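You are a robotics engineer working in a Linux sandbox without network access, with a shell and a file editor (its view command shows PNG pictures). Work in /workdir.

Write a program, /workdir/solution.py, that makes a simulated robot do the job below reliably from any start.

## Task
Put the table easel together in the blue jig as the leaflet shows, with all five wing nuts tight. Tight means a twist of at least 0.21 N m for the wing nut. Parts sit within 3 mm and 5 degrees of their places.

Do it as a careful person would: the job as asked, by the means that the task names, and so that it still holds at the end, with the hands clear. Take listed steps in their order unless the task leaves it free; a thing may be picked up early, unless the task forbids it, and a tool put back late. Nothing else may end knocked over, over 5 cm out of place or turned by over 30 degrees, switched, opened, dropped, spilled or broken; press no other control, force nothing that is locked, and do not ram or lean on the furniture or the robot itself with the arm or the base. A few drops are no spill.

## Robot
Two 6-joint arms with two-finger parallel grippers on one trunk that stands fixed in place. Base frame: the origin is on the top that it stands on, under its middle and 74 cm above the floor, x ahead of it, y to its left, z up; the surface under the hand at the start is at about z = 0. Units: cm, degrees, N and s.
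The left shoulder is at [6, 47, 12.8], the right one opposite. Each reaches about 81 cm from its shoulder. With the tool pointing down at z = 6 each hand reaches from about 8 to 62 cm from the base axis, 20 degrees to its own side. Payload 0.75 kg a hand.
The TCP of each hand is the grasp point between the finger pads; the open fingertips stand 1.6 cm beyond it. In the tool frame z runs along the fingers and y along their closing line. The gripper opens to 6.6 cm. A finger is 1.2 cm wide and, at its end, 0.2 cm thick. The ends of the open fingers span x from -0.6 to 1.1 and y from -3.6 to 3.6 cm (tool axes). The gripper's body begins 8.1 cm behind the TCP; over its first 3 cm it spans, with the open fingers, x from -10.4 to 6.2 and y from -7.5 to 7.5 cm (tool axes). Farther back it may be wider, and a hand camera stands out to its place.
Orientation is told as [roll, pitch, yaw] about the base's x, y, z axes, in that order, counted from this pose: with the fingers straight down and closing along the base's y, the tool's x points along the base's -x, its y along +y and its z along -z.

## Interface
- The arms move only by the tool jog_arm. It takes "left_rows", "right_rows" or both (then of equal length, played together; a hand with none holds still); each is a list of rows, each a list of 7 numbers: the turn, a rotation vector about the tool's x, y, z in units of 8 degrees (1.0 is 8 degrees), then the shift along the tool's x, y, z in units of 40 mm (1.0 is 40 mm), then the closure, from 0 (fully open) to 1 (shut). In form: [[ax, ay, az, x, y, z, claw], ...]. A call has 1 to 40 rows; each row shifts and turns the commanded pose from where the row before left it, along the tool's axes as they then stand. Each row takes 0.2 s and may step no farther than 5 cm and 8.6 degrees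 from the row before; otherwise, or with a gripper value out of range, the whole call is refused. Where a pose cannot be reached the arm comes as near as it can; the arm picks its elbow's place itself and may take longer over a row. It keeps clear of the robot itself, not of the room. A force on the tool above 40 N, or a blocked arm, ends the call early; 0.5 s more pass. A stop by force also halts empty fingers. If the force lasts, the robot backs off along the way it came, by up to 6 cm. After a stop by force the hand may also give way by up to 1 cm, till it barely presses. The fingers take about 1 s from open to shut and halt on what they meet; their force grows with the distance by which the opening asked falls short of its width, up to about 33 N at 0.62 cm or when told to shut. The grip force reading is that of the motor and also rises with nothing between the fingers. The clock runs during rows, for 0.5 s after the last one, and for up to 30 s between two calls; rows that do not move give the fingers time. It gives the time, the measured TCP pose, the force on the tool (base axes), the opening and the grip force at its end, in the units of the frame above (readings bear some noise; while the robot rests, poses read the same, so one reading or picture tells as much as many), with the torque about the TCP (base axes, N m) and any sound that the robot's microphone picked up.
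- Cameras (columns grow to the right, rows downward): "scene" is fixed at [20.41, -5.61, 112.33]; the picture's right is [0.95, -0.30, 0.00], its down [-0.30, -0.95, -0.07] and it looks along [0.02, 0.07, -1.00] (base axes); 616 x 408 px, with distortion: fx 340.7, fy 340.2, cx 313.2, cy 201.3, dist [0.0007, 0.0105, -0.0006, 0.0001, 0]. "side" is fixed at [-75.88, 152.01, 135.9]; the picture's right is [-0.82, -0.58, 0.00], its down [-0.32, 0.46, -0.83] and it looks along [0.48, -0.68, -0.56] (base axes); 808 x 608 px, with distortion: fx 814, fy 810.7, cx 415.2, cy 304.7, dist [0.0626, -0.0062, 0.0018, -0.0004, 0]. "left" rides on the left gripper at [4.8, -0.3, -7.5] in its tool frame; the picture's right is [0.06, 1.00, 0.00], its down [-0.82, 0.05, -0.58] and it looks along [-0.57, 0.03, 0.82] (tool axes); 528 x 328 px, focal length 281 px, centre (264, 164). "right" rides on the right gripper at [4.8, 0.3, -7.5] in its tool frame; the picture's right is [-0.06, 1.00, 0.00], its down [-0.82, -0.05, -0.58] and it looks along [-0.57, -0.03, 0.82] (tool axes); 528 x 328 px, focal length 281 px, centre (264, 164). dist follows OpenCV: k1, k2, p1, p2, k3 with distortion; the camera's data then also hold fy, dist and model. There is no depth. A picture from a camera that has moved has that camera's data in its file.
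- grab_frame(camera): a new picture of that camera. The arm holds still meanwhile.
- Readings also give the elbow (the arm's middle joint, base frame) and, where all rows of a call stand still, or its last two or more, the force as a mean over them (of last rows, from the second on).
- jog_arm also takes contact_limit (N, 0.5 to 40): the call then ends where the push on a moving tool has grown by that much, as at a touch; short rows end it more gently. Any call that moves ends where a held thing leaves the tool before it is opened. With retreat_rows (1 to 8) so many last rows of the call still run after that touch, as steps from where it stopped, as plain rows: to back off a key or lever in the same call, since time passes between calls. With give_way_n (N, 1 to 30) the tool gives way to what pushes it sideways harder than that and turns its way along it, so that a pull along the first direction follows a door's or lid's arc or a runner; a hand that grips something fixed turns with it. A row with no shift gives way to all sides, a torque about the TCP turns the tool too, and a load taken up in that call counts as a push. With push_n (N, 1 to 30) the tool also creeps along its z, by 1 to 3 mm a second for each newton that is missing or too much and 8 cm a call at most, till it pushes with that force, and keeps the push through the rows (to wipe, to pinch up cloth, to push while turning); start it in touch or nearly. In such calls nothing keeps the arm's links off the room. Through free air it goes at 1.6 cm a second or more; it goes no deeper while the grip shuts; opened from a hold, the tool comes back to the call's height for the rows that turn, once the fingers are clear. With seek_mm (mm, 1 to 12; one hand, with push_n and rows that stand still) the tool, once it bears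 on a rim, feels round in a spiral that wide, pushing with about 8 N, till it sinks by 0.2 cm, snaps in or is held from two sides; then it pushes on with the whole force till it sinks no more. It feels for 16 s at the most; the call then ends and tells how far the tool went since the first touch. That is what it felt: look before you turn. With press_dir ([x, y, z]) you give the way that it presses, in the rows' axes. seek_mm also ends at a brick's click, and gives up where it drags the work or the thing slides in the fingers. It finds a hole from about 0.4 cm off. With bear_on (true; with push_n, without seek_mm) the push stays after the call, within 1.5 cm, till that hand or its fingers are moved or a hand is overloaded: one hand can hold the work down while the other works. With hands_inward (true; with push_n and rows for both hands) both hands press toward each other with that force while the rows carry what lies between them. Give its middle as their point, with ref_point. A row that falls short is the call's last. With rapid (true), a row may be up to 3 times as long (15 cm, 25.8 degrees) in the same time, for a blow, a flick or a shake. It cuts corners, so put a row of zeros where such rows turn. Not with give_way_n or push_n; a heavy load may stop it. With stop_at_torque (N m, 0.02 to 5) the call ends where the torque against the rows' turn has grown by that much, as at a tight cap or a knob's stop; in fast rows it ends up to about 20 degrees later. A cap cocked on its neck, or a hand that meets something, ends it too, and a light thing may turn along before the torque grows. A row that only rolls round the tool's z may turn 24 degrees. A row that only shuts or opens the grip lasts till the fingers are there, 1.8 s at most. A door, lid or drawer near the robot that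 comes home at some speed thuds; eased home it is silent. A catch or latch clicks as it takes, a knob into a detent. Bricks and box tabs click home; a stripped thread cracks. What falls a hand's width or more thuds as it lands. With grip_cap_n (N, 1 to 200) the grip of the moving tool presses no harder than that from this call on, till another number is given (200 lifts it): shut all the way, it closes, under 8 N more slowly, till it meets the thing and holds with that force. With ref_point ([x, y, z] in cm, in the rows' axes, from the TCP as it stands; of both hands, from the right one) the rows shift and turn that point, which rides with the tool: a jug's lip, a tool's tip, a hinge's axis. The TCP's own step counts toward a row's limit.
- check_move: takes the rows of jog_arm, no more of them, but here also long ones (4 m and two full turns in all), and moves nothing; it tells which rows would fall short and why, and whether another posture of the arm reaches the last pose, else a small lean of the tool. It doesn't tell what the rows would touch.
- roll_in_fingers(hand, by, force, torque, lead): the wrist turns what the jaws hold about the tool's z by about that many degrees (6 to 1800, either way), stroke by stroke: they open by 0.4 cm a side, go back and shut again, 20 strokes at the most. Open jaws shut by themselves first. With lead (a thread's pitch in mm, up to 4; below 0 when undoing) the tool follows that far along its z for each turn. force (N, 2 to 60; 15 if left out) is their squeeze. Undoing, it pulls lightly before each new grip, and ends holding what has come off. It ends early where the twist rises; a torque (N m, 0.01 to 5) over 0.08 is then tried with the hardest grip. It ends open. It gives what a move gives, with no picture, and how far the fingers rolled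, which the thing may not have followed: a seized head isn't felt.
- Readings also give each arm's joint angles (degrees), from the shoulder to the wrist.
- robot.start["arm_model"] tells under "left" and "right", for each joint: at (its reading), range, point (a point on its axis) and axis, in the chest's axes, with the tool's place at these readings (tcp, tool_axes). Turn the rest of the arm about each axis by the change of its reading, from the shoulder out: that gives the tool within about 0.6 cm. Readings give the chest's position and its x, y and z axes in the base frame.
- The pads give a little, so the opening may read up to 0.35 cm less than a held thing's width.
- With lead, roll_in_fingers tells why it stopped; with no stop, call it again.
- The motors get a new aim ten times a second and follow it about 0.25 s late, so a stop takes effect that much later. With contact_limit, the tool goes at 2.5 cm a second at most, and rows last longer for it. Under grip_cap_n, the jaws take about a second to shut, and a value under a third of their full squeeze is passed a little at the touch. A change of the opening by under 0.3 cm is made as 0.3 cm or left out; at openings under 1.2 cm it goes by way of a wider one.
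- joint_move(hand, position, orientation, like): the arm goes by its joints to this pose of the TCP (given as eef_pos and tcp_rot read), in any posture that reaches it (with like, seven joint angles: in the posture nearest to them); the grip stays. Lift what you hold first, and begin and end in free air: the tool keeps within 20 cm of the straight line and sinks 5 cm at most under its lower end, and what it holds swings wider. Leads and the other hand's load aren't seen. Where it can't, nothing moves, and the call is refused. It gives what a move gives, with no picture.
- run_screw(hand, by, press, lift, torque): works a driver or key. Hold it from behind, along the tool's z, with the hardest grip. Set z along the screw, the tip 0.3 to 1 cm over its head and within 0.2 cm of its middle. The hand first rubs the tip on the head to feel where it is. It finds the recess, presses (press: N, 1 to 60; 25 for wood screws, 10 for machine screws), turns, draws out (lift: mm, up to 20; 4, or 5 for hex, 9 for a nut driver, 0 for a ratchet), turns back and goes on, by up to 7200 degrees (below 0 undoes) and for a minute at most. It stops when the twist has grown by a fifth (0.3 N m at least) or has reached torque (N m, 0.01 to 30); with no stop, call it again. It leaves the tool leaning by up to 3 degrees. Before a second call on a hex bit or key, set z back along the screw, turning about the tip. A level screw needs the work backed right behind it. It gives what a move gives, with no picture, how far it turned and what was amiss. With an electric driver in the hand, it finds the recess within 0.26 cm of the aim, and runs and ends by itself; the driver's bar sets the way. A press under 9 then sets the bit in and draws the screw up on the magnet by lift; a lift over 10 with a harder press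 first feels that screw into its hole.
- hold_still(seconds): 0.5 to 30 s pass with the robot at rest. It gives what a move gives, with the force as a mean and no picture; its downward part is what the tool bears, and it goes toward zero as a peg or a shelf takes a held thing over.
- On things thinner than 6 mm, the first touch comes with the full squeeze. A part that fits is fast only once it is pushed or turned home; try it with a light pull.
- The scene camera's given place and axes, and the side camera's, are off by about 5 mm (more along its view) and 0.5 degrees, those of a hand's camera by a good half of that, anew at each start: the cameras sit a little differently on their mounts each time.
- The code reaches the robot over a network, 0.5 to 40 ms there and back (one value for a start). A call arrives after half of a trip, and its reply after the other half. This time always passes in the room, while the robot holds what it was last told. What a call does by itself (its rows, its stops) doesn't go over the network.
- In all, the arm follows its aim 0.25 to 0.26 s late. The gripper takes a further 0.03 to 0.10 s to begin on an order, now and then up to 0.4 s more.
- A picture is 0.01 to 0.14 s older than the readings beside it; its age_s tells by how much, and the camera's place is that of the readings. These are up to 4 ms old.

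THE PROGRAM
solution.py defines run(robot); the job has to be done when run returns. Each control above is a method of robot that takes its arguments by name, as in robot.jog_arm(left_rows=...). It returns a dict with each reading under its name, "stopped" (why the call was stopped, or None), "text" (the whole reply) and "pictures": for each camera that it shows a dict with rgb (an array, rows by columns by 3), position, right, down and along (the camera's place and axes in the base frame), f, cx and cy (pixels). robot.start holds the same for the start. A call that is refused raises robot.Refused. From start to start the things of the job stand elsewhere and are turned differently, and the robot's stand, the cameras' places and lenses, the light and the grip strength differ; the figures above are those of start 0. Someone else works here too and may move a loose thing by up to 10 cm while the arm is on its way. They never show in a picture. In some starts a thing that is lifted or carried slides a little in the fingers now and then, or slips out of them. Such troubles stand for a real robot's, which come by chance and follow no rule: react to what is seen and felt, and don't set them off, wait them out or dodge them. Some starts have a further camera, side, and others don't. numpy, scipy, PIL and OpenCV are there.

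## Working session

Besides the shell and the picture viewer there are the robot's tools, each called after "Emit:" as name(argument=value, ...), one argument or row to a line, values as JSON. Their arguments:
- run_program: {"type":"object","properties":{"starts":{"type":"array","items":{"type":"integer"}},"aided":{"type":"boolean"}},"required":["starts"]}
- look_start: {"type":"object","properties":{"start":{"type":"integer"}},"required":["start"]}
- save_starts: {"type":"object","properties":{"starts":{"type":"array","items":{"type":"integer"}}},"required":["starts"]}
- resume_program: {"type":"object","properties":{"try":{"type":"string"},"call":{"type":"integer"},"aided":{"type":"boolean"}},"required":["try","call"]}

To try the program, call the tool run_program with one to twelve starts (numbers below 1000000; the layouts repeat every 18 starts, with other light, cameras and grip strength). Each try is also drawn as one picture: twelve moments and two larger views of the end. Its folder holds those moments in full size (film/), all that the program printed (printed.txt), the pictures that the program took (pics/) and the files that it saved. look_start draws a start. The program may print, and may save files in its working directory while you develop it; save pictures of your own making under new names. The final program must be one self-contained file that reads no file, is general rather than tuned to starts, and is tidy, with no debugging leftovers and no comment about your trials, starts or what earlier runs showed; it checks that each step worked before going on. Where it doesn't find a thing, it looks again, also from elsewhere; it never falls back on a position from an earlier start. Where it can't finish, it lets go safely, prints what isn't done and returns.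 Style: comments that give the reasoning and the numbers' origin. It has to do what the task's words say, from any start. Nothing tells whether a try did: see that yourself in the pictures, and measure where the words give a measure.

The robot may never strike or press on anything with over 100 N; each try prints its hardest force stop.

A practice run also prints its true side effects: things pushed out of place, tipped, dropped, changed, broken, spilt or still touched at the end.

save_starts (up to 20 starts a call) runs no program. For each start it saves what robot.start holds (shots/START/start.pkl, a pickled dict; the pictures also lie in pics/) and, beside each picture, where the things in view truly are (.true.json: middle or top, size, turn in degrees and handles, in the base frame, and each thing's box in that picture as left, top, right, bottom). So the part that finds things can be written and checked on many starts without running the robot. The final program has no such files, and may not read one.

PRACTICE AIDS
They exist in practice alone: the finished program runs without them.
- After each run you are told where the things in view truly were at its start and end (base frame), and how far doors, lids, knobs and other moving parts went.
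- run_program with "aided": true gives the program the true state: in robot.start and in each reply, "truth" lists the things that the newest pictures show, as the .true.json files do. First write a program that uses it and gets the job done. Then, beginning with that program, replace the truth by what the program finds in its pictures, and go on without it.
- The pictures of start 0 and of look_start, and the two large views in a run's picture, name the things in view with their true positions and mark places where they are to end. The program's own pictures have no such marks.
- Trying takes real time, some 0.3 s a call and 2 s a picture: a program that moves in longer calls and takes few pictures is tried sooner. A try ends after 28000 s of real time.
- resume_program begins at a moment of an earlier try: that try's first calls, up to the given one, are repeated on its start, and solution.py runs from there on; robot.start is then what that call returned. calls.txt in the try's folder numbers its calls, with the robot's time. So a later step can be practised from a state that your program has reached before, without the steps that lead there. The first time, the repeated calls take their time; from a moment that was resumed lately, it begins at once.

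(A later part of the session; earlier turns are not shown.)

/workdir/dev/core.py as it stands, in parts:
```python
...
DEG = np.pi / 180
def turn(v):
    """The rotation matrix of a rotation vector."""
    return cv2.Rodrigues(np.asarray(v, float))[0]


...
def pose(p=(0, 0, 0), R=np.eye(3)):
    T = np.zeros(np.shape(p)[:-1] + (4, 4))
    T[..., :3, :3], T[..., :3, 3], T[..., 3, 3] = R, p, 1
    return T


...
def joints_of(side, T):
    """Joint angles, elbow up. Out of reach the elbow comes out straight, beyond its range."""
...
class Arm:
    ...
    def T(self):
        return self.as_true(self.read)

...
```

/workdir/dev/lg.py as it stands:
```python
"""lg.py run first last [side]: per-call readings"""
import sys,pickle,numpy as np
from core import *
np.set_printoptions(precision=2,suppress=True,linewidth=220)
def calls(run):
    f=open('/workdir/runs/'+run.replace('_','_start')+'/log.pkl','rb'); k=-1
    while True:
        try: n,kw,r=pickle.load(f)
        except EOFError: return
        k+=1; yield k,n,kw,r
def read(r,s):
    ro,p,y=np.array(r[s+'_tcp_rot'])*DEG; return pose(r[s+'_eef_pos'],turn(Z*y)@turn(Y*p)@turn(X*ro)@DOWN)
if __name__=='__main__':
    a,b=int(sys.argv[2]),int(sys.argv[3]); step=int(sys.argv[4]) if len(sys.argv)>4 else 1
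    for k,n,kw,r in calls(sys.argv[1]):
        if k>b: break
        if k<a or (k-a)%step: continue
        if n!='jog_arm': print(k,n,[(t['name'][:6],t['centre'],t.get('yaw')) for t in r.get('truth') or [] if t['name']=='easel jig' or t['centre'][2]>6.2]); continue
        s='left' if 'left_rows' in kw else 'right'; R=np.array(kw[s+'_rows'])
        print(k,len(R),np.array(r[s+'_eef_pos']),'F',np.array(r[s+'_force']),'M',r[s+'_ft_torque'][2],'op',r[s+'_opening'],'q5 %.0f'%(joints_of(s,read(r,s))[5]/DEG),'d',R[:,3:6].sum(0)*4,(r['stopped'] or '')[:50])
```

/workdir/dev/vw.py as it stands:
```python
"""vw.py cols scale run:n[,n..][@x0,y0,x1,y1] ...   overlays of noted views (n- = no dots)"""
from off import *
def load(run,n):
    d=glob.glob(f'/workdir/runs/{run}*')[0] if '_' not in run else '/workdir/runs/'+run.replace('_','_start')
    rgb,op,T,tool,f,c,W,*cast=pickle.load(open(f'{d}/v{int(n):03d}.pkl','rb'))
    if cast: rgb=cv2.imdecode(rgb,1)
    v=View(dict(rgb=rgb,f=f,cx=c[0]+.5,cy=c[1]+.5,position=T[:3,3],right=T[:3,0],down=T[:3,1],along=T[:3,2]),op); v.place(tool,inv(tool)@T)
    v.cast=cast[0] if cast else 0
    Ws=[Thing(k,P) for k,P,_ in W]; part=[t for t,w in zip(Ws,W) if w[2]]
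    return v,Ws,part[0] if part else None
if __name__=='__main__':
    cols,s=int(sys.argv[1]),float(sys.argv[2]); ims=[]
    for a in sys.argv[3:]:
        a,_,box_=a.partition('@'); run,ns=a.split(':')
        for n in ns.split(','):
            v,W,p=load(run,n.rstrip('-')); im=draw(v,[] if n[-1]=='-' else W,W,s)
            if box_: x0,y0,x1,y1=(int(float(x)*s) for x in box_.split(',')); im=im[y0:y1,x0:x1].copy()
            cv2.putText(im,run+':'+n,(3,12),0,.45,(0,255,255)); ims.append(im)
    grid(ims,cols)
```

View /workdir/v/a.png

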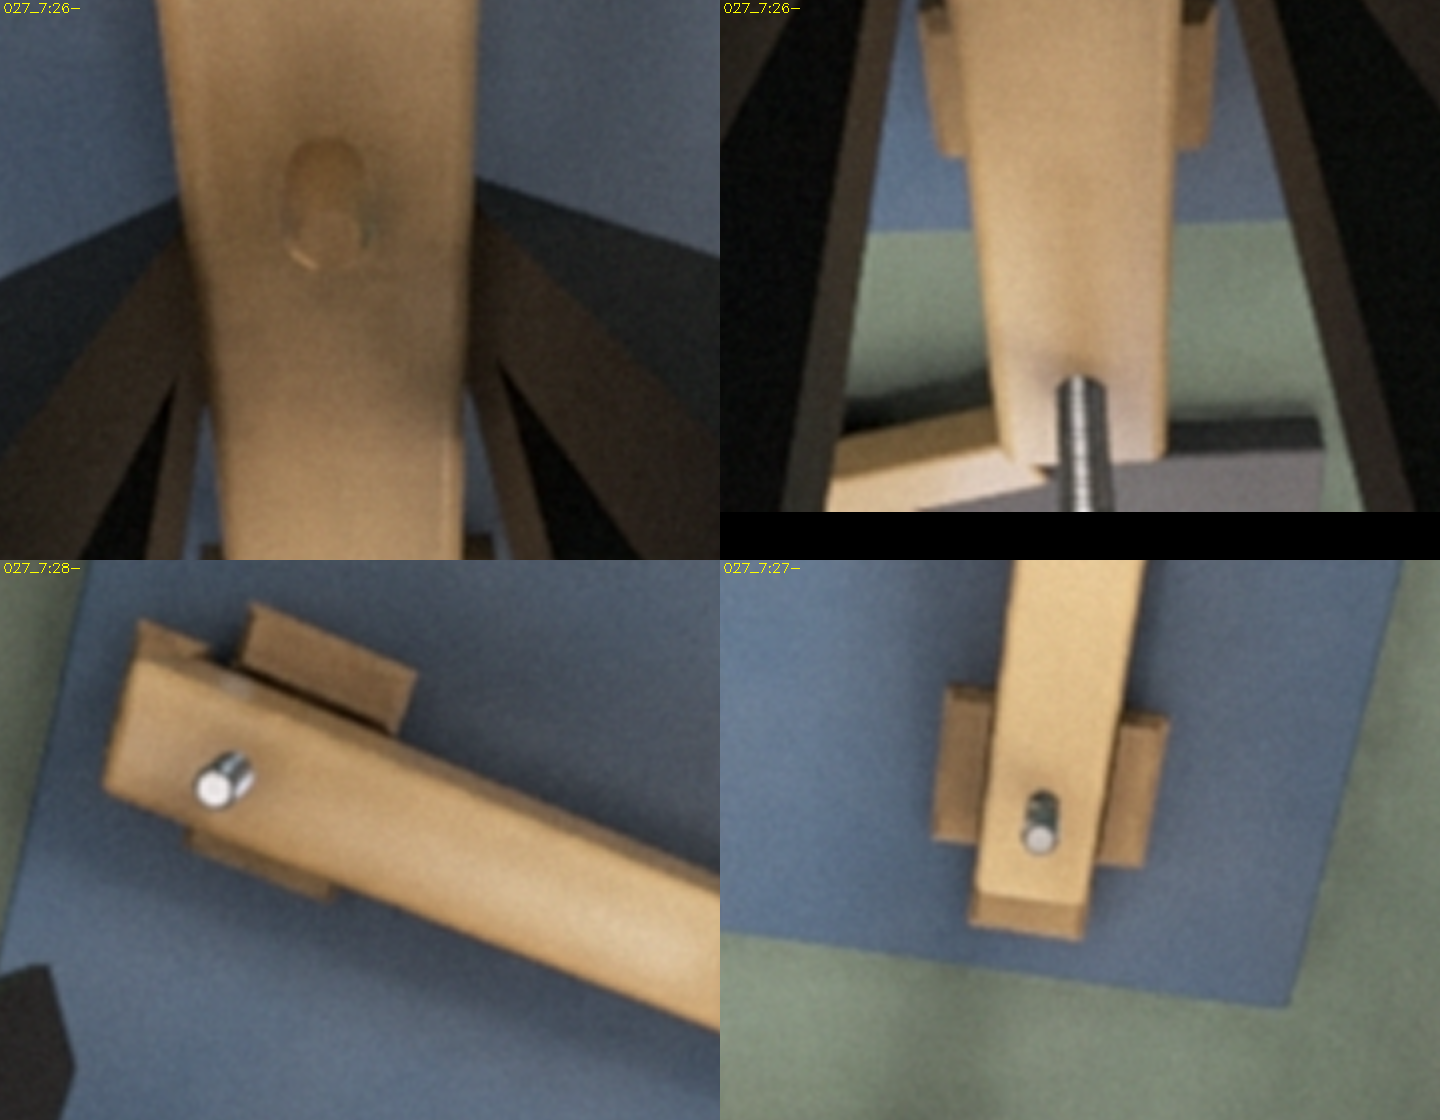

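```bash
cd /workdir/dev; python vw.py 2 1.5 027_14:26,26-,28,28-,39,41; sed -n '/head rail does not go/,$p' ../runs/027_start14/notes.txt | cut -c1-200 | head -16; python lg.py 027_14 157 169
```

```text
[308|348s] TROUBLE step=the head rail why=the head rail does not go into its seat
[324|366s] laid head rail short=-0.07 pressed=0.27 opening=2.09 F=19.70
[334|381s] still? head rail rating=0.60 moved=0.08
[334|381s] lumps at=11,-32,0 40,-49,1 25,-48,1 18,-25,0 19,-46,1
[334|381s] plan head rail arm=right cost=0.00 at=-1.33,0.00,1.92 lean=6.49 then=0.00 rest=0.00 to=34.69,-5.92,5.65 w=2.20 open=4.00
[336|386s] hover head rail 0.62/124 #37 marks=0.26 moved=0.31,-0.05,-0.00
[353|402s] gripped head rail short=0.02 opening=2.09 miss=0.03,0.01,0.08,0.25,0.16,-0.01 pressed=0.05 F=4.00
[357|413s] held head rail 0.58/84 #38 marks=0.48 G=-0.09,0.02,-0.07,-0.05,-4.46,0.26
[361|416s] held head rail 0.57/74 #39 marks=0.50 G=-0.02,0.01,0.02,-0.10,-0.23,0.03
[385|438s] lowered head rail short=0.23 miss=-0.05,-0.10,-0.23,-0.41,0.27,0.16 force=0.60,-0.40,11.60 pressed=1.48
[391|450s] placed head rail 0.87/85 #41 off=0.10 gap=0.01,0.03,-0.07,-0.17,-0.22,-0.02 second=#40 tr=[34.5,-6.6,5.7]y90.0t0
[391|450s] CHECKPOINT 2 
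[391|450s] shift leg arm=left cost=1.12 at=-10.26,0.00,1.90 lean=14.98 then=15.00 rest=0.00 to=25.69,-6.10,2.15 w=2.00 open=3.80
[394|456s] hover leg 1.00/118 #42 marks=1.00 moved=0.11,0.08,0.06
[410|471s] gripped leg short=0.02 opening=1.89 miss=0.01,-0.05,-0.01,-0.37,0.28,-0.27 pressed=0.00 F=5.10
[424|490s] laid leg short=0.04 pressed=0.36 opening=1.89 F=8.30
157 grab_frame [('head r', [34.4, -6.4, 7.3], 90.0), ('easel ', [25.5, -6.6, 2.4], -90.0), ('easel ', [53.6, -0.5, 13.3], -90.0)]
158 2 [35.1  -5.78  6.95] F [1.1 1.2 2.9] M -0.02 op 2.09 q5 -33 d [-0.   -0.05  0.2 ] 
159 2 [35.1  -5.76  6.87] F [0.3 1.5 3.9] M 0.0 op 2.09 q5 -33 d [-0.01  0.    0.15] 
160 2 [35.14 -5.75  6.66] F [0.4 0.3 2.7] M -0.04 op 2.09 q5 -33 d [-0.   -0.    0.14] 
161 2 [35.07 -5.84  6.48] F [1.4 2.1 2.7] M 0.0 op 2.09 q5 -33 d [-0.    0.01  0.14] 
162 2 [35.08 -5.81  6.24] F [-2.4 -1.8  1.6] M 0.0 op 2.09 q5 -33 d [-0.04 -0.02  0.14] 
163 2 [35.12 -5.8   6.15] F [-1.7 -2.   3.7] M 0.0 op 2.09 q5 -33 d [-0.02 -0.01  0.14] 
164 2 [35.15 -5.85  6.07] F [1.3 1.6 5.1] M 0.03 op 2.09 q5 -33 d [-0.01  0.    0.14] 
165 2 [35.14 -5.86  6.  ] F [2.8 2.4 5.9] M 0.04 op 2.09 q5 -33 d [-0.03  0.01  0.14] 
166 2 [35.14 -5.87  5.98] F [0.6 1.3 5.5] M 0.05 op 2.09 q5 -33 d [-0.03  0.    0.14] 
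167 2 [35.14 -5.86  5.84] F [-1.5  0.1  6.4] M 0.0 op 2.09 q5 -33 d [-0.01  0.    0.14] 
168 2 [35.14 -5.84  5.8 ] F [-1.1 -1.4  9.1] M 0.01 op 2.09 q5 -33 d [-0.01  0.    0.14] 
169 6 [35.02 -6.04  7.27] F [ 1.5  1.  -5.8] M 0.04 op 2.09 q5 -33 d [ 0.19 -0.06 -3.48] 
```

View /workdir/v/a.png

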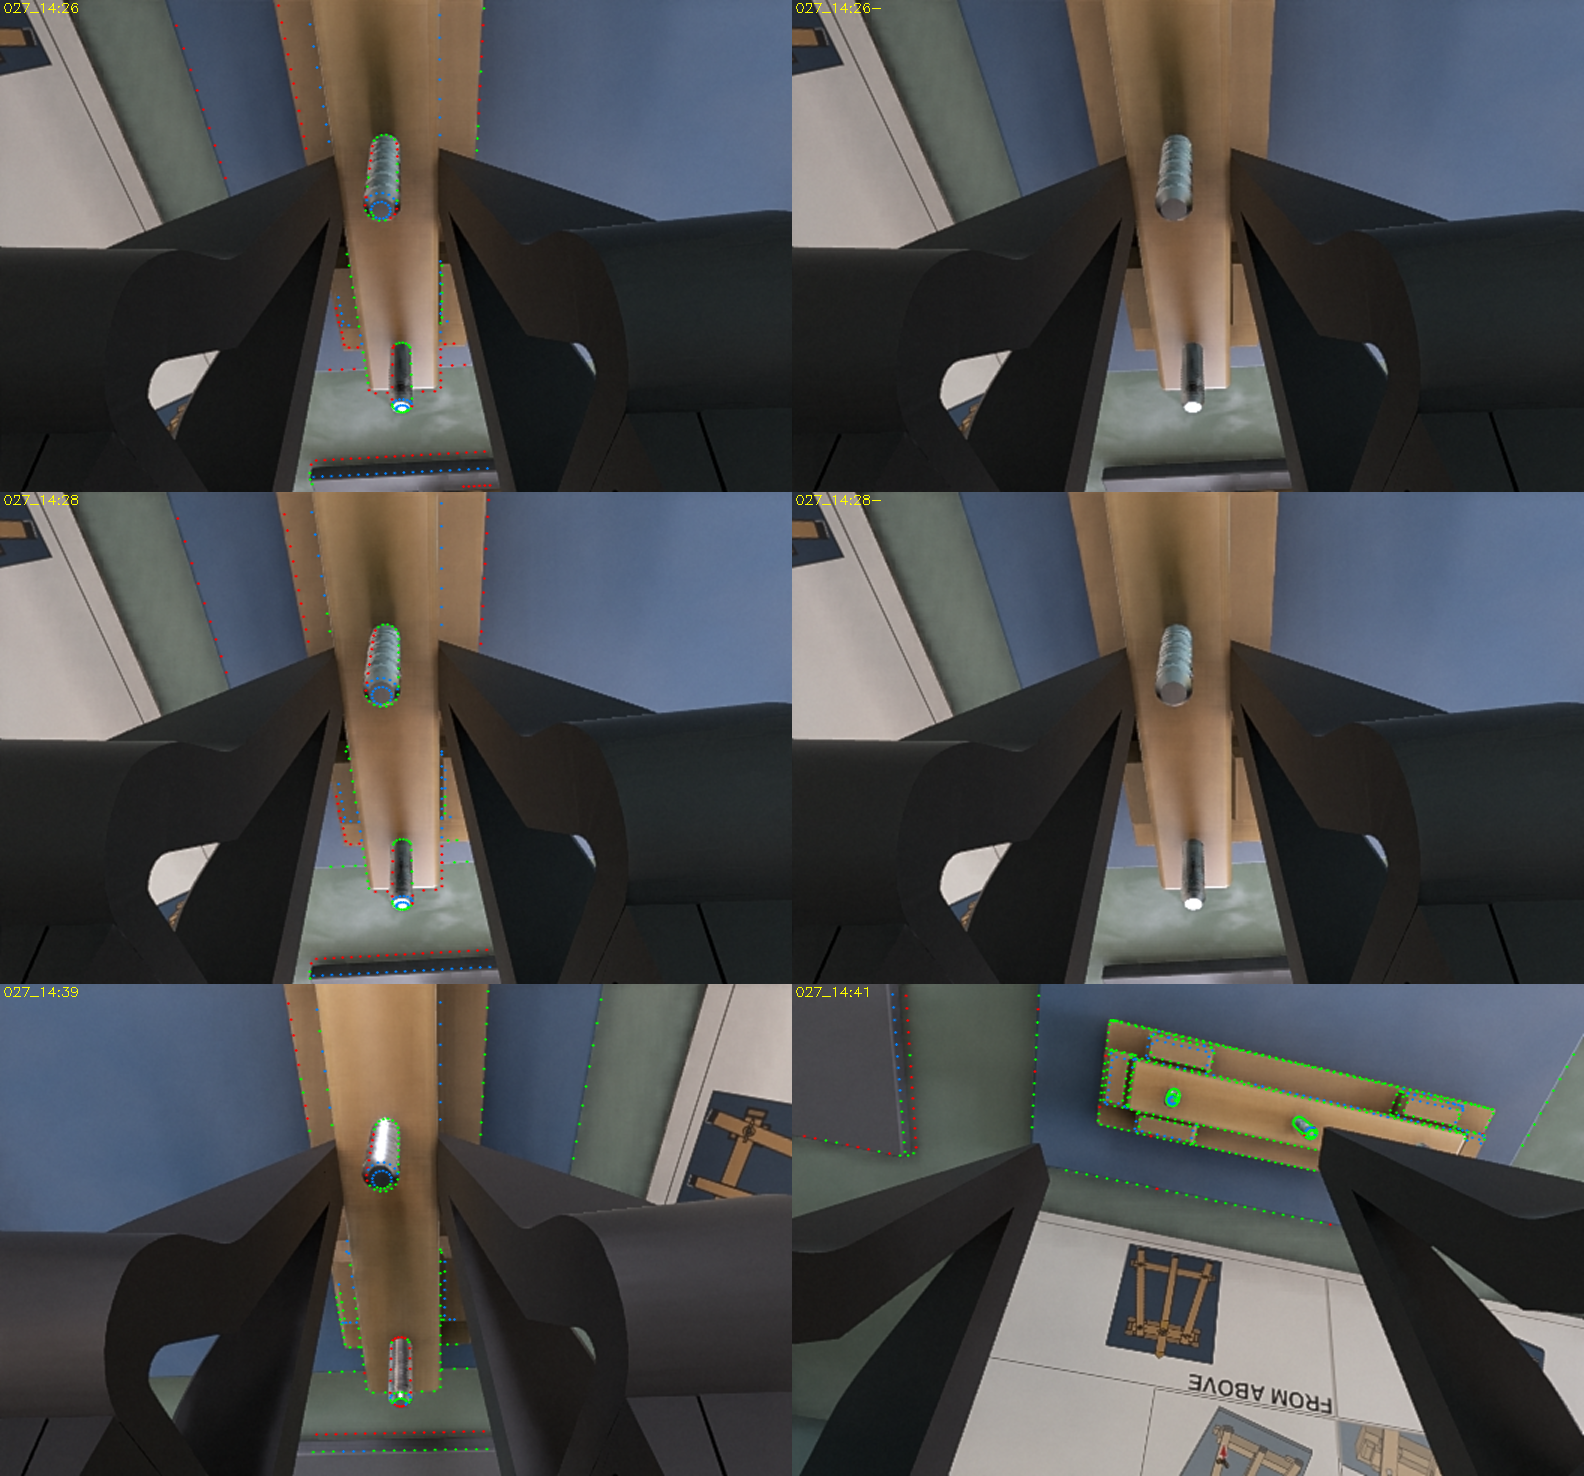

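```bash
cd /workdir/runs; for d in 02[2-7]*; do echo -n "$d "; grep -h "end real" $d/notes.txt | tr '\n' ' '; stat -c '%y' $d/notes.txt | cut -c12-19; done; cat /workdir/dev/logw.py
```

```text
022_start0 [46|72s] end real=89.18 17:41:05
022_start1 [46|76s] end real=96.03 17:41:10
022_start14 [43|72s] end real=90.52 17:41:06
022_start15 [46|71s] end real=100.76 17:40:43
022_start17 [46|73s] end real=92.95 17:41:09
022_start4 [46|72s] end real=99.58 17:40:38
022_start6 [42|65s] end real=92.12 17:40:31
022_start8 [46|74s] end real=101.66 17:40:43
023_start11 [33|472s] end real=64.06 17:46:51
024_start14 [331|2s] end real=72.88 17:49:54
025_start14 [133|10s] end real=39.26 17:53:14
026_start0 [647|818s] end real=979.42 18:40:56
026_start11 [594|856s] end real=1087.57 18:42:21
026_start13 [657|855s] end real=1053.42 18:41:48
026_start14 [1092|1241s] end real=1560.18 18:50:35
026_start6 [981|1273s] end real=1583.81 18:50:37
026_start7 [120|191s] end real=205.13 18:27:39
027_start0 [3970|8780s] end real=12385.83 22:35:56
027_start11 [3306|7440s] end real=9699.01 21:51:08
027_start14 [2823|5576s] end real=7810.38 21:19:41
027_start7 [511|662s] end real=810.74 19:23:01
class Logged:
    """Development only: records every call and reply."""
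    calls = 0; clock = 0
    def __init__(s, robot):
        s._r = robot; s.start = robot.start; s.Refused = robot.Refused
        s._f = open('log.pkl', 'wb'); s._put('start', {}, robot.start)
    def _put(s, name, kw, r):
        r = dict(r)
        if 'pictures' in r: r['pictures'] = {c: {k: v for k, v in p.items() if k != 'rgb'} for c, p in r['pictures'].items()}
        pickle.dump((name, kw, r), s._f); s._f.flush()
    def note(s, name, **kw): s._put('note', {'name': name}, kw)
    def __getattr__(s, name):
        fn = getattr(s._r, name)
        def call(**kw):
            r = fn(**kw); Logged.calls += 1; Logged.clock = r.get('clock', Logged.clock); Logged.last = r; s._put(name, kw, r); return r
        return call
```

```bash
cd /workdir/runs; sed -n '/CHECKPOINT 7/,$p' 027_start0/notes.txt | cut -c1-230 | head -75
```

```text
[581|726s] CHECKPOINT 7 
[585|735s] nut? nut #71 rating=2.63 score=0.79 rest=0.07 p=41.24,-26.42,1.60 tilt=115.06 roll=0.05 tr=[40.6,-26.4,1.6]y7.0t115
[585|735s] shift nut arm=right cost=2.42 at=0.00,1.37,1.47 lean=30.00 then=53.06 rest=32.00 to=38.00,-28.00,2.18 w=3.20 open=5.00
[587|744s] hover nut 0.61/69 #73 area=3.97 moved=0.05,0.10,0.00
[604|760s] gripped nut short=0.15 opening=3.07 miss=-0.41,-0.10,-0.14,-0.42,0.36,0.12 pressed=0.33 F=9.00
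[618|779s] laid nut short=0.14 pressed=0.35 opening=3.07 F=9.40
[624|792s] nut? nut #74 rating=2.48 score=0.88 rest=0.09 p=37.95,-27.37,1.95 tilt=0.06 roll=-0.02 tr=[37.3,-27.3,2.0]y0.0t0
[624|792s] plan nut arm=right cost=0.00 at=0.10,0.00,1.67 lean=0.06 then=0.00 rest=0.00 to=22.21,-10.88,7.58 w=1.36 open=3.16
[626|799s] hover nut 0.79/63 #76 area=2.18 moved=0.06,-0.04,-0.00
[643|815s] gripped nut short=-0.01 opening=1.25 miss=-0.07,0.27,0.02,-0.12,0.12,0.26 pressed=0.32 F=15.10
[646|821s] held nut 0.53/49 #77 marks=0.58 G=-0.03,0.00,-0.02,-0.11,-1.38,0.58
[656|829s] held nut 0.53/47 #78 marks=0.59 G=0.01,0.01,-0.02,-0.06,-0.19,0.72
[668|840s] lowered nut short=-0.02 miss=-0.00,0.04,0.02,0.07,-0.13,0.03 force=-1.40,-3.00,9.10 pressed=0.32
[669|840s] held nut 0.50/46 #79 marks=0.55 G=0.01,0.00,-0.02,-0.06,-0.97,0.01
[669|840s] aside aside=0.07 tr=[21.5,-10.8,7.6]y-1.0t1
[673|846s] stroke k=0 st=None p=-0.08,-0.05,-0.18 M=0.04 F=2.70 op=1.56 q5=164.97
[683|883s] stroke k=5 st=None p=0.05,-0.12,0.02 M=0.06 F=-1.20 op=1.51 q5=164.72
[693|918s] stroke k=10 st=None p=0.03,-0.00,-0.01 M=-0.05 F=0.60 op=1.63 q5=164.38
[697|932s] stroke k=12 st=stopped in row 9 (right hand): p=-0.22,-0.05,0.04 M=-0.01 F=-0.30 op=1.44 q5=126.48
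[700|936s] tight k=12 M=0.41 p=-0.18,-0.08,0.03
[706|947s] placed nut 0.87/119 #81 off=0.06 gap=0.01,-0.05,-0.01,-0.08,-0.06,-2.12 second=#80 tr=[21.6,-10.8,7.0]y-30.0t0
[706|947s] CHECKPOINT 8 
[710|957s] nut? nut #82 rating=2.27 score=0.82 rest=0.07 p=47.11,-34.79,1.59 tilt=125.69 roll=12.74 tr=[46.5,-34.8,1.5]y21.0t126
[710|957s] shift nut arm=right cost=0.82 at=0.27,-1.00,0.54 lean=0.00 then=0.00 rest=125.69 to=40.00,-32.00,2.00 w=3.16 open=4.96
[712|966s] hover nut 0.91/67 #84 area=3.46 moved=-0.01,0.03,0.00
[728|981s] gripped nut short=0.17 opening=1.20 miss=-0.18,-0.08,-0.17,-0.25,0.67,-0.08 pressed=0.33 F=7.50
[738|997s] laid nut short=0.69 pressed=0.36 opening=1.18 F=12.20
[744|1011s] nut? nut #85 rating=2.03 score=0.72 rest=0.01 p=41.63,-32.29,1.95 tilt=0.03 roll=-0.01 tr=[41.0,-32.3,2.0]y-167.0t0
[744|1011s] plan nut arm=right cost=0.00 at=0.10,0.00,1.67 lean=0.03 then=0.00 rest=0.00 to=40.21,-7.67,7.58 w=1.36 open=3.16
[746|1018s] hover nut 0.73/63 #87 area=2.07 moved=0.10,-0.02,0.00
[763|1033s] gripped nut short=0.01 opening=1.25 miss=-0.25,0.48,-0.01,-0.19,0.10,0.70 pressed=0.37 F=15.80
[766|1039s] held nut 0.52/48 #88 marks=0.60 G=0.02,0.02,-0.02,-0.06,-1.57,-0.27
[766|1039s] jig 0.58/187 #89 moved=-0.01,-0.02,0.05,-0.04,0.02,0.05
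[775|1046s] held nut 0.53/47 #90 marks=0.59 G=-0.01,-0.01,-0.02,-0.04,-0.52,-0.24
[788|1058s] lowered nut short=-0.05 miss=-0.11,0.01,0.05,0.03,0.40,-0.13 force=7.90,8.40,10.80 pressed=0.26
[789|1058s] held nut 0.59/49 #91 marks=0.65 G=0.00,-0.01,-0.03,-0.11,0.22,0.07
[789|1058s] jig 0.55/157 #92 moved=0.01,0.02,0.11,-0.01,-0.01,0.14
[789|1058s] aside aside=0.07 tr=[39.6,-7.5,7.6]y179.0t1
[793|1065s] stroke k=0 st=None p=-0.26,-0.12,-0.27 M=-0.00 F=-1.20 op=1.54 q5=164.58
[803|1103s] stroke k=5 st=None p=0.05,-0.25,-0.46 M=0.05 F=-0.20 op=1.39 q5=164.64
[813|1139s] stroke k=10 st=None p=0.07,-0.01,0.16 M=0.03 F=3.80 op=1.56 q5=164.44
[817|1153s] stroke k=12 st=stopped in row 9 (right hand): p=0.01,-0.06,-0.01 M=-0.05 F=2.50 op=1.39 q5=109.41
[821|1157s] tight k=12 M=0.48 p=-0.04,-0.17,-0.01
[827|1169s] placed nut 0.80/123 #94 off=0.02 gap=0.01,-0.01,-0.00,-0.19,-0.08,-2.60 second=#93 tr=[39.9,-7.6,7.0]y145.0t0
[827|1169s] CHECKPOINT 9 
[831|1179s] nut? nut #95 rating=2.10 score=0.70 rest=0.10 p=33.29,-46.05,0.96 tilt=68.24 roll=29.73 tr=[32.7,-46.1,0.9]y152.0t70
[831|1179s] shift nut arm=right cost=2.38 at=0.83,1.32,1.87 lean=0.00 then=0.00 rest=68.24 to=34.00,-42.00,2.03 w=2.89 open=4.69
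[833|1185s] hover nut 0.86/65 #97 area=3.58 moved=0.05,-0.01,0.00
[851|1201s] gripped nut short=-0.11 opening=3.36 miss=-0.45,0.07,0.07,-0.40,1.78,0.39 pressed=0.35 F=12.70
[864|1220s] laid nut short=0.05 pressed=0.00 opening=0.86 F=5.00
[870|1231s] nut? nut #98 rating=2.59 score=0.71 rest=0.07 p=32.45,-42.53,1.61 tilt=115.02 roll=0.02 tr=[31.8,-42.6,1.6]y-46.0t115
[870|1231s] shift nut arm=right cost=3.02 at=0.00,1.39,1.38 lean=25.00 then=51.02 rest=39.00 to=34.00,-40.00,2.19 w=3.20 open=5.00
[874|1253s] hover nut 0.81/69 #100 area=3.96 moved=0.08,0.08,0.00
[891|1269s] gripped nut short=-0.02 opening=3.10 miss=-0.25,-0.13,0.02,-0.04,0.47,0.22 pressed=0.43 F=18.30
[904|1286s] laid nut short=0.06 pressed=0.02 opening=3.07 F=5.50
[910|1298s] nut? nut #101 rating=2.54 score=0.94 rest=0.02 p=33.87,-39.19,1.96 tilt=0.04 roll=0.00 tr=[33.3,-39.2,2.0]y-8.0t0
[910|1298s] plan nut arm=right cost=0.30 at=-0.05,0.00,1.72 lean=4.00 then=4.00 rest=0.00 to=40.21,-1.67,8.18 w=1.36 open=3.16
[912|1305s] hover nut 0.72/64 #103 area=2.16 moved=0.06,-0.04,-0.00
[929|1320s] gripped nut short=-0.06 opening=1.25 miss=0.09,-0.10,0.05,-0.16,0.01,-0.41 pressed=0.36 F=14.90
[932|1327s] held nut 0.66/41 #104 marks=0.69 G=-0.08,0.02,-0.04,-0.08,0.48,0.62
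[935|1329s] held nut 0.72/46 #105 marks=0.73 G=0.01,0.00,-0.01,-0.07,0.16,0.31
[946|1339s] lowered nut short=-0.01 miss=0.03,-0.02,0.01,-0.00,-0.05,-0.21 force=10.60,14.20,8.30 pressed=1.11
[947|1339s] held nut 0.66/47 #106 marks=0.67 G=0.00,-0.01,-0.02,-0.12,0.71,0.25
[947|1339s] JIG SLID 0.82/159 #107 by=0.47,0.02,0.00,0.00,0.00,0.38
[947|1339s] aside aside=0.11 tr=[39.9,-1.6,8.2]y61.0t0
[951|1346s] stroke k=0 st=None p=-0.03,-0.11,0.45 M=-0.00 F=-5.00 op=1.54 q5=165.05
[961|1382s] stroke k=5 st=None p=-0.04,0.04,0.13 M=0.03 F=-4.00 op=1.51 q5=164.82
[971|1416s] stroke k=10 st=None p=-0.28,0.52,0.00 M=0.08 F=1.90 op=1.49 q5=164.19
[981|1453s] stroke k=15 st=None p=-0.04,-0.01,-0.11 M=0.04 F=1.20 op=1.49 q5=164.35
[991|1488s] stroke k=20 st=None p=0.01,0.04,0.08 M=0.06 F=3.00 op=1.49 q5=164.52
[999|1516s] TROUBLE step=the middle nut why=the nut does not get tight
[1007|1530s] lumps at=25,-4,2 25,-8,2 25,4,2 37,2,2 26,-12,2 35,9,2 24,12,0 49,2,0 34,2,2 38,9,2 33,10,2 31,11,2 26,12,2 32,2,2 37,-7,2 29,2,2 41,10,2 45,-9,2
[1011|1538s] nut? nut #108 rating=1.50 score=0.38 rest=2.84 p=31.58,1.60,2.48 tilt=0.01 roll=0.01 tr=None
[1011|1538s] lumps at=36,0,2 34,-0,2 31,-0,2 27,8,2
[1015|1549s] nut? nut #110 rating=0.80 score=0.20 rest=0.25 p=31.91,0.69,2.76 tilt=47.35 roll=44.45 tr=None
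```

```bash
cd /workdir/dev; cat > lg2.py <<'E'
"""lg2.py run first last: compact per-call readings with the summed base-frame shift"""
from lg import *
a,b=int(sys.argv[2]),int(sys.argv[3]); p0=None; prev=None
for k,n,kw,r in calls(sys.argv[1]):
    if k>b: break
    if k>=a and n=='jog_arm':
        s='left' if 'left_rows' in kw else 'right'; R=np.array(kw[s+'_rows']); T=read(prev,s); d=np.zeros(3)
        for row in R: d+=T[:3,:3]@row[3:6]*4; T=T@pose(R=turn(row[:3]*8*DEG))
        p=np.array(r[s+'_eef_pos']); p0=p if p0 is None else p0; q=joints_of(s,read(r,s))/DEG
        print(k,len(R),'%5.2f %5.2f %5.2f'%tuple(p-p0),'| d %5.2f %5.2f %5.2f'%tuple(d),'| F %3.0f %3.0f %3.0f'%tuple(r[s+'_force']),'M %.2f op %.2f'%(r[s+'_ft_torque'][2],r[s+'_opening']),'q',' '.join('%.1f'%x for x in q),(r['stopped'] or '')[:20])
    elif k>=a: print(k,n,[(t['name'][:6],t['centre'],t.get('yaw')) for t in r.get('truth') or [] if t['name']=='easel jig' and t['centre'][2]<5 or t['centre'][2]>6.8 and 'nut' in t['name']])
    if 'left_eef_pos' in r: prev=r
E
python lg2.py 027_0 788 822; python lg2.py 027_0 944 980
```

```text
788 2  0.00  0.00  0.00 | d -0.00 -0.00 -0.14 | F   8   8  11 M 0.03 op 1.25 q 48.3 38.2 -29.6 1.2 84.7 46.8 
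789 grab_frame [('wing n', [21.6, -10.8, 7.0], -30.0), ('wing n', [39.6, -7.5, 7.6], 179.0), ('easel ', [30.5, -1.6, 2.4], -90.0)]
790 10 -0.27 -0.13 -0.01 | d  0.00  0.00  0.00 | F  -7  -7   7 M 0.10 op 1.25 q 48.3 37.9 -29.0 1.5 84.9 164.2 
791 2 -0.27 -0.13  0.00 | d  0.00  0.00  0.26 | F  -9 -10   3 M 0.07 op 1.25 q 48.3 37.9 -29.0 1.5 84.9 164.3 
792 1 -0.28 -0.13  0.00 | d  0.00  0.00  0.00 | F  -2  -3  -1 M -0.01 op 1.54 q 48.3 37.9 -29.0 1.5 84.9 164.3 
793 1 -0.26 -0.12 -0.12 | d  0.00  0.00  0.00 | F -10 -11  -1 M 0.00 op 1.54 q 48.3 38.0 -29.1 1.4 84.9 164.6 
794 13 -0.14  0.07 -0.05 | d  0.16  0.07  0.16 | F  -9  -9  -2 M 0.00 op 1.63 q 48.3 38.3 -29.7 1.5 85.0 -60.0 
795 10 -0.11  0.12 -0.07 | d  0.00  0.00  0.00 | F  -1   0   2 M 0.02 op 1.56 q 48.4 38.5 -30.1 1.4 85.2 164.3 
796 13  0.05 -0.07  0.00 | d  0.07 -0.07  0.13 | F  -7  -8   0 M 0.01 op 1.49 q 48.1 38.5 -30.2 1.4 85.4 -59.9 
797 10 -0.15  0.01 -0.05 | d  0.00  0.00  0.00 | F  -6  -6  -1 M 0.01 op 1.46 q 48.3 38.5 -30.1 1.4 85.5 164.5 
798 13  0.17 -0.02  0.23 | d  0.09 -0.00  0.12 | F  -8  -8   1 M 0.01 op 1.49 q 48.1 38.6 -30.9 1.3 85.9 -60.2 
799 10 -0.01  0.20  0.18 | d  0.00  0.00  0.00 | F   4   6   4 M 0.04 op 1.49 q 48.3 38.7 -30.8 1.5 85.7 164.5 
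800 13  0.21 -0.12 -0.07 | d  0.01 -0.12 -0.02 | F  -4  -4  -2 M -0.01 op 1.49 q 47.9 38.6 -30.2 1.3 85.3 -59.7 
801 10 -0.31  0.62 -0.01 | d  0.00  0.00  0.00 | F  -5  -1  -0 M 0.07 op 1.63 q 48.8 38.7 -30.5 1.5 84.9 164.5 
802 13  0.32 -0.56 -0.22 | d  0.19 -0.37  0.08 | F  -3  -3  -2 M -0.02 op 1.54 q 47.5 38.6 -29.9 1.4 85.6 -59.8 
803 10  0.05 -0.25 -0.31 | d  0.00  0.00  0.00 | F   4   6  -0 M 0.05 op 1.39 q 47.9 38.4 -29.5 1.4 84.9 164.6 
804 13  0.26 -0.44  0.04 | d -0.03  0.15  0.28 | F   0   1   0 M -0.01 op 1.49 q 47.6 38.5 -30.3 1.4 85.9 -60.0 
805 10  0.06 -0.08  0.11 | d  0.00  0.00  0.00 | F   2   4   0 M 0.03 op 1.54 q 48.1 38.5 -30.4 1.4 85.7 164.6 
806 13  0.27 -0.40  0.21 | d -0.04  0.05  0.02 | F  -4  -4  -2 M 0.02 op 1.54 q 47.7 38.4 -30.5 1.4 86.1 -60.1 
807 10  0.11 -0.20  0.21 | d  0.00  0.00  0.00 | F   2   2  -0 M -0.01 op 1.42 q 47.9 38.4 -30.5 1.4 85.9 164.8 
808 13  0.27 -0.24  0.31 | d -0.07  0.12 -0.03 | F   8   9   2 M -0.02 op 1.51 q 47.8 38.4 -30.5 1.3 85.8 -60.0 
809 10  0.07 -0.12  0.29 | d  0.00  0.00  0.00 | F   1   2   2 M 0.03 op 1.51 q 48.1 38.4 -30.5 1.3 85.9 164.5 
810 13  0.25 -0.16  0.28 | d -0.04  0.07 -0.08 | F   0   0   0 M 0.00 op 1.51 q 47.9 38.4 -30.5 1.4 85.6 -59.8 
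811 10 -0.08  0.04  0.34 | d  0.00  0.00  0.00 | F -10  -9  -4 M 0.00 op 1.54 q 48.3 38.4 -30.6 1.5 85.9 164.5 
812 13  0.27 -0.19  0.33 | d  0.05 -0.02 -0.11 | F  -8  -9  -3 M 0.00 op 1.54 q 47.9 38.4 -30.7 1.2 85.8 -59.7 
813 10  0.07 -0.01  0.31 | d  0.00  0.00  0.00 | F   2   4   4 M 0.04 op 1.56 q 48.1 38.4 -30.6 1.4 85.8 164.4 
814 13  0.25 -0.03  0.25 | d -0.04  0.01 -0.10 | F   1   1   1 M -0.01 op 1.54 q 48.0 38.5 -30.6 1.4 85.5 -59.6 
815 10 -0.03  0.06  0.20 | d  0.00  0.00  0.00 | F  -4  -4   1 M 0.03 op 1.32 q 48.2 38.4 -30.4 1.4 85.6 164.6 
816 13  0.26 -0.16  0.12 | d  0.02 -0.03 -0.03 | F  -4  -4  -1 M -0.02 op 1.54 q 47.9 38.4 -30.3 1.4 85.4 -59.8 
817 10  0.01 -0.06  0.14 | d  0.00  0.00  0.00 | F   8   8   2 M -0.04 op 1.39 q 48.2 38.4 -30.3 1.3 85.7 109.4 stopped in row 9 (ri
818 2  0.03 -0.11  0.14 | d  0.06 -0.27  0.41 | F  11  14   2 M 0.00 op 1.42 q 48.1 38.4 -30.3 1.2 85.7 109.4 
819 3  0.02 -0.10  0.13 | d  0.00  0.00  0.00 | F  12  14   3 M 0.09 op 1.46 q 48.2 38.3 -30.0 1.2 85.4 115.2 
820 3 -0.04 -0.16  0.13 | d  0.00  0.00  0.00 | F   4   6  -0 M 0.27 op 1.58 q 48.2 38.0 -29.6 1.1 85.2 119.5 
821 3 -0.04 -0.17  0.14 | d  0.00  0.00  0.00 | F   5   6  -0 M 0.49 op 1.63 q 48.2 38.0 -29.6 1.1 85.1 124.5 
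822 1 -0.05 -0.17  0.15 | d  0.00  0.00  0.00 | F  -2  -2   0 M 0.01 op 4.42 q 48.2 38.0 -29.6 1.1 85.2 123.8 
944 2  0.00  0.00  0.00 | d -0.01 -0.00 -0.14 | F  12  15   6 M -0.03 op 1.25 q 52.4 45.1 -43.4 0.6 86.0 -10.4 
945 2  0.00  0.01  0.00 | d -0.01 -0.00 -0.14 | F  13  15   7 M -0.02 op 1.25 q 52.4 45.1 -43.2 0.6 85.9 -10.5 
946 2  0.01  0.02  0.00 | d -0.01 -0.00 -0.14 | F  11  14   8 M 0.04 op 1.25 q 52.4 45.0 -43.1 0.7 85.7 -10.5 
947 grab_frame [('wing n', [22.0, -10.9, 7.0], -30.0), ('wing n', [39.9, -1.6, 8.2], 61.0), ('easel ', [30.9, -1.6, 2.4], -90.0)]
948 15  0.01  0.06 -0.07 | d  0.00  0.00  0.00 | F   6  11   3 M 0.02 op 1.25 q 52.5 44.7 -42.5 0.5 85.0 164.3 
949 2 -0.08  0.01  0.18 | d  0.03  0.01  1.11 | F  -5  -6  -9 M 0.05 op 1.25 q 52.5 44.7 -42.8 0.6 85.6 164.8 
950 1 -0.05  0.01  0.08 | d  0.00  0.00  0.00 | F   7  10   3 M 0.02 op 1.54 q 52.5 44.6 -42.5 0.5 85.3 164.8 
951 1 -0.02 -0.09  0.57 | d  0.00  0.00  0.00 | F  -7  -9  -5 M 0.00 op 1.54 q 52.4 44.7 -43.7 0.5 86.6 165.0 
952 13 -0.17  0.05  0.69 | d  0.01  0.07 -0.27 | F  -6  -6  -2 M 0.01 op 1.56 q 52.6 44.7 -43.9 0.6 86.8 -59.8 
953 10 -0.05 -0.03  0.67 | d  0.00  0.00  0.00 | F   6   7   4 M 0.06 op 1.51 q 52.4 44.7 -43.8 0.6 86.7 164.3 
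954 13  0.11  0.08  0.62 | d  0.03  0.03 -0.33 | F  -6  -8   0 M -0.01 op 1.51 q 52.3 44.6 -43.5 0.7 85.9 -59.7 
955 10 -0.05 -0.06  0.60 | d  0.00  0.00  0.00 | F   3   4   6 M 0.05 op 1.51 q 52.4 44.6 -43.5 0.5 86.5 164.4 
956 13  0.10  0.13  0.40 | d  0.03  0.05 -0.29 | F  -6  -7   0 M -0.05 op 1.54 q 52.4 44.8 -43.5 0.6 85.7 -59.8 
957 10  0.02  0.12  0.25 | d  0.00  0.00  0.00 | F  -4  -6  -1 M 0.01 op 1.49 q 52.4 44.8 -43.2 0.7 85.6 164.4 
958 13  0.13  0.02  0.03 | d -0.01 -0.06 -0.08 | F  -1  -0   0 M 0.02 op 1.49 q 52.3 44.7 -42.7 0.5 85.1 -59.5 
959 10 -0.06  0.01 -0.06 | d  0.00  0.00  0.00 | F -10 -14  -4 M -0.03 op 1.49 q 52.4 44.8 -42.7 0.6 85.4 164.4 
960 13  0.10 -0.02  0.16 | d  0.05  0.01  0.11 | F  -8 -12  -3 M 0.02 op 1.49 q 52.3 44.8 -43.1 0.6 85.6 -59.9 
961 10 -0.03  0.06  0.25 | d  0.00  0.00  0.00 | F -10 -14  -4 M 0.03 op 1.51 q 52.4 44.9 -43.4 0.6 86.0 164.8 
962 13  0.13 -0.01 -0.01 | d  0.02 -0.02 -0.08 | F  -5  -8  -3 M -0.04 op 1.51 q 52.3 44.8 -42.8 0.5 85.2 -59.7 
963 10 -0.03  0.08  0.06 | d  0.00  0.00  0.00 | F  -4  -4  -1 M 0.01 op 1.49 q 52.4 44.8 -42.9 0.6 85.5 164.7 
964 13  0.11  0.09  0.16 | d  0.03 -0.04  0.03 | F   5   7   2 M 0.00 op 1.49 q 52.3 44.9 -43.3 0.7 85.5 -60.0 
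965 10  0.00  0.02  0.15 | d  0.00  0.00  0.00 | F   1  -0   2 M 0.03 op 1.51 q 52.3 44.9 -43.2 0.8 85.8 164.5 
966 13  0.20 -0.07  0.15 | d  0.01  0.00 -0.02 | F  -6  -8  -2 M -0.01 op 1.51 q 52.2 44.9 -43.2 0.6 85.7 -59.9 
967 10 -0.01  0.07  0.12 | d  0.00  0.00  0.00 | F  -0   1   0 M 0.02 op 1.44 q 52.4 44.9 -43.1 0.7 85.6 164.5 
968 13  0.21 -0.03  0.24 | d  0.01 -0.03 -0.00 | F  -9 -11  -3 M 0.02 op 1.56 q 52.2 44.9 -43.3 0.6 85.7 -59.8 
969 10 -0.13  0.19  0.27 | d  0.00  0.00  0.00 | F  -4  -5   0 M 0.05 op 1.56 q 52.6 44.8 -43.3 0.7 85.7 164.2 
970 13  0.30 -0.13 -0.01 | d  0.08 -0.10 -0.09 | F  -3  -3   1 M 0.00 op 1.49 q 52.0 44.7 -42.6 0.7 85.1 -60.2 
971 10 -0.27  0.54  0.11 | d  0.00  0.00  0.00 | F   2   6   2 M 0.08 op 1.49 q 52.8 44.7 -42.7 0.9 84.6 164.2 
972 13  0.98 -0.86 -0.21 | d  0.17 -0.32 -0.01 | F  -6  -8  -4 M -0.01 op 1.51 q 51.1 44.7 -42.2 0.4 85.0 -60.1 
973 10 -1.14  0.69 -0.14 | d  0.00  0.00  0.00 | F -11  -8  -4 M 0.08 op 1.44 q 53.5 44.7 -42.2 1.4 85.2 164.0 
974 13  1.18 -0.92  0.12 | d  0.71 -0.41  0.13 | F   1   1   0 M -0.04 op 1.49 q 50.8 44.5 -42.4 0.7 85.1 -60.1 
975 10  1.19 -0.98 -0.04 | d  0.00  0.00  0.00 | F   3   4   1 M 0.00 op 1.49 q 50.8 44.7 -42.4 0.5 85.2 164.7 
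976 13  0.52 -0.39  0.27 | d -0.72  0.61  0.11 | F  -2  -1   0 M -0.01 op 1.49 q 51.7 44.6 -42.8 0.6 85.5 -60.3 
977 10  0.51 -0.34  0.46 | d  0.00  0.00  0.00 | F   3   3   2 M 0.01 op 1.49 q 51.8 44.7 -43.4 0.6 85.9 164.6 
978 13  0.21 -0.17  0.02 | d -0.31  0.22 -0.20 | F   2   3   2 M -0.02 op 1.49 q 52.1 44.4 -42.1 0.5 84.8 -59.9 
979 10  0.28 -0.10  0.13 | d  0.00  0.00  0.00 | F   7   9   4 M 0.00 op 1.49 q 52.1 44.6 -42.6 0.5 85.0 164.6 
980 13 -0.09 -0.06 -0.04 | d -0.16  0.07 -0.01 | F  -6  -8  -2 M -0.01 op 1.49 q 52.4 44.5 -42.1 0.6 85.1 -60.2 
```

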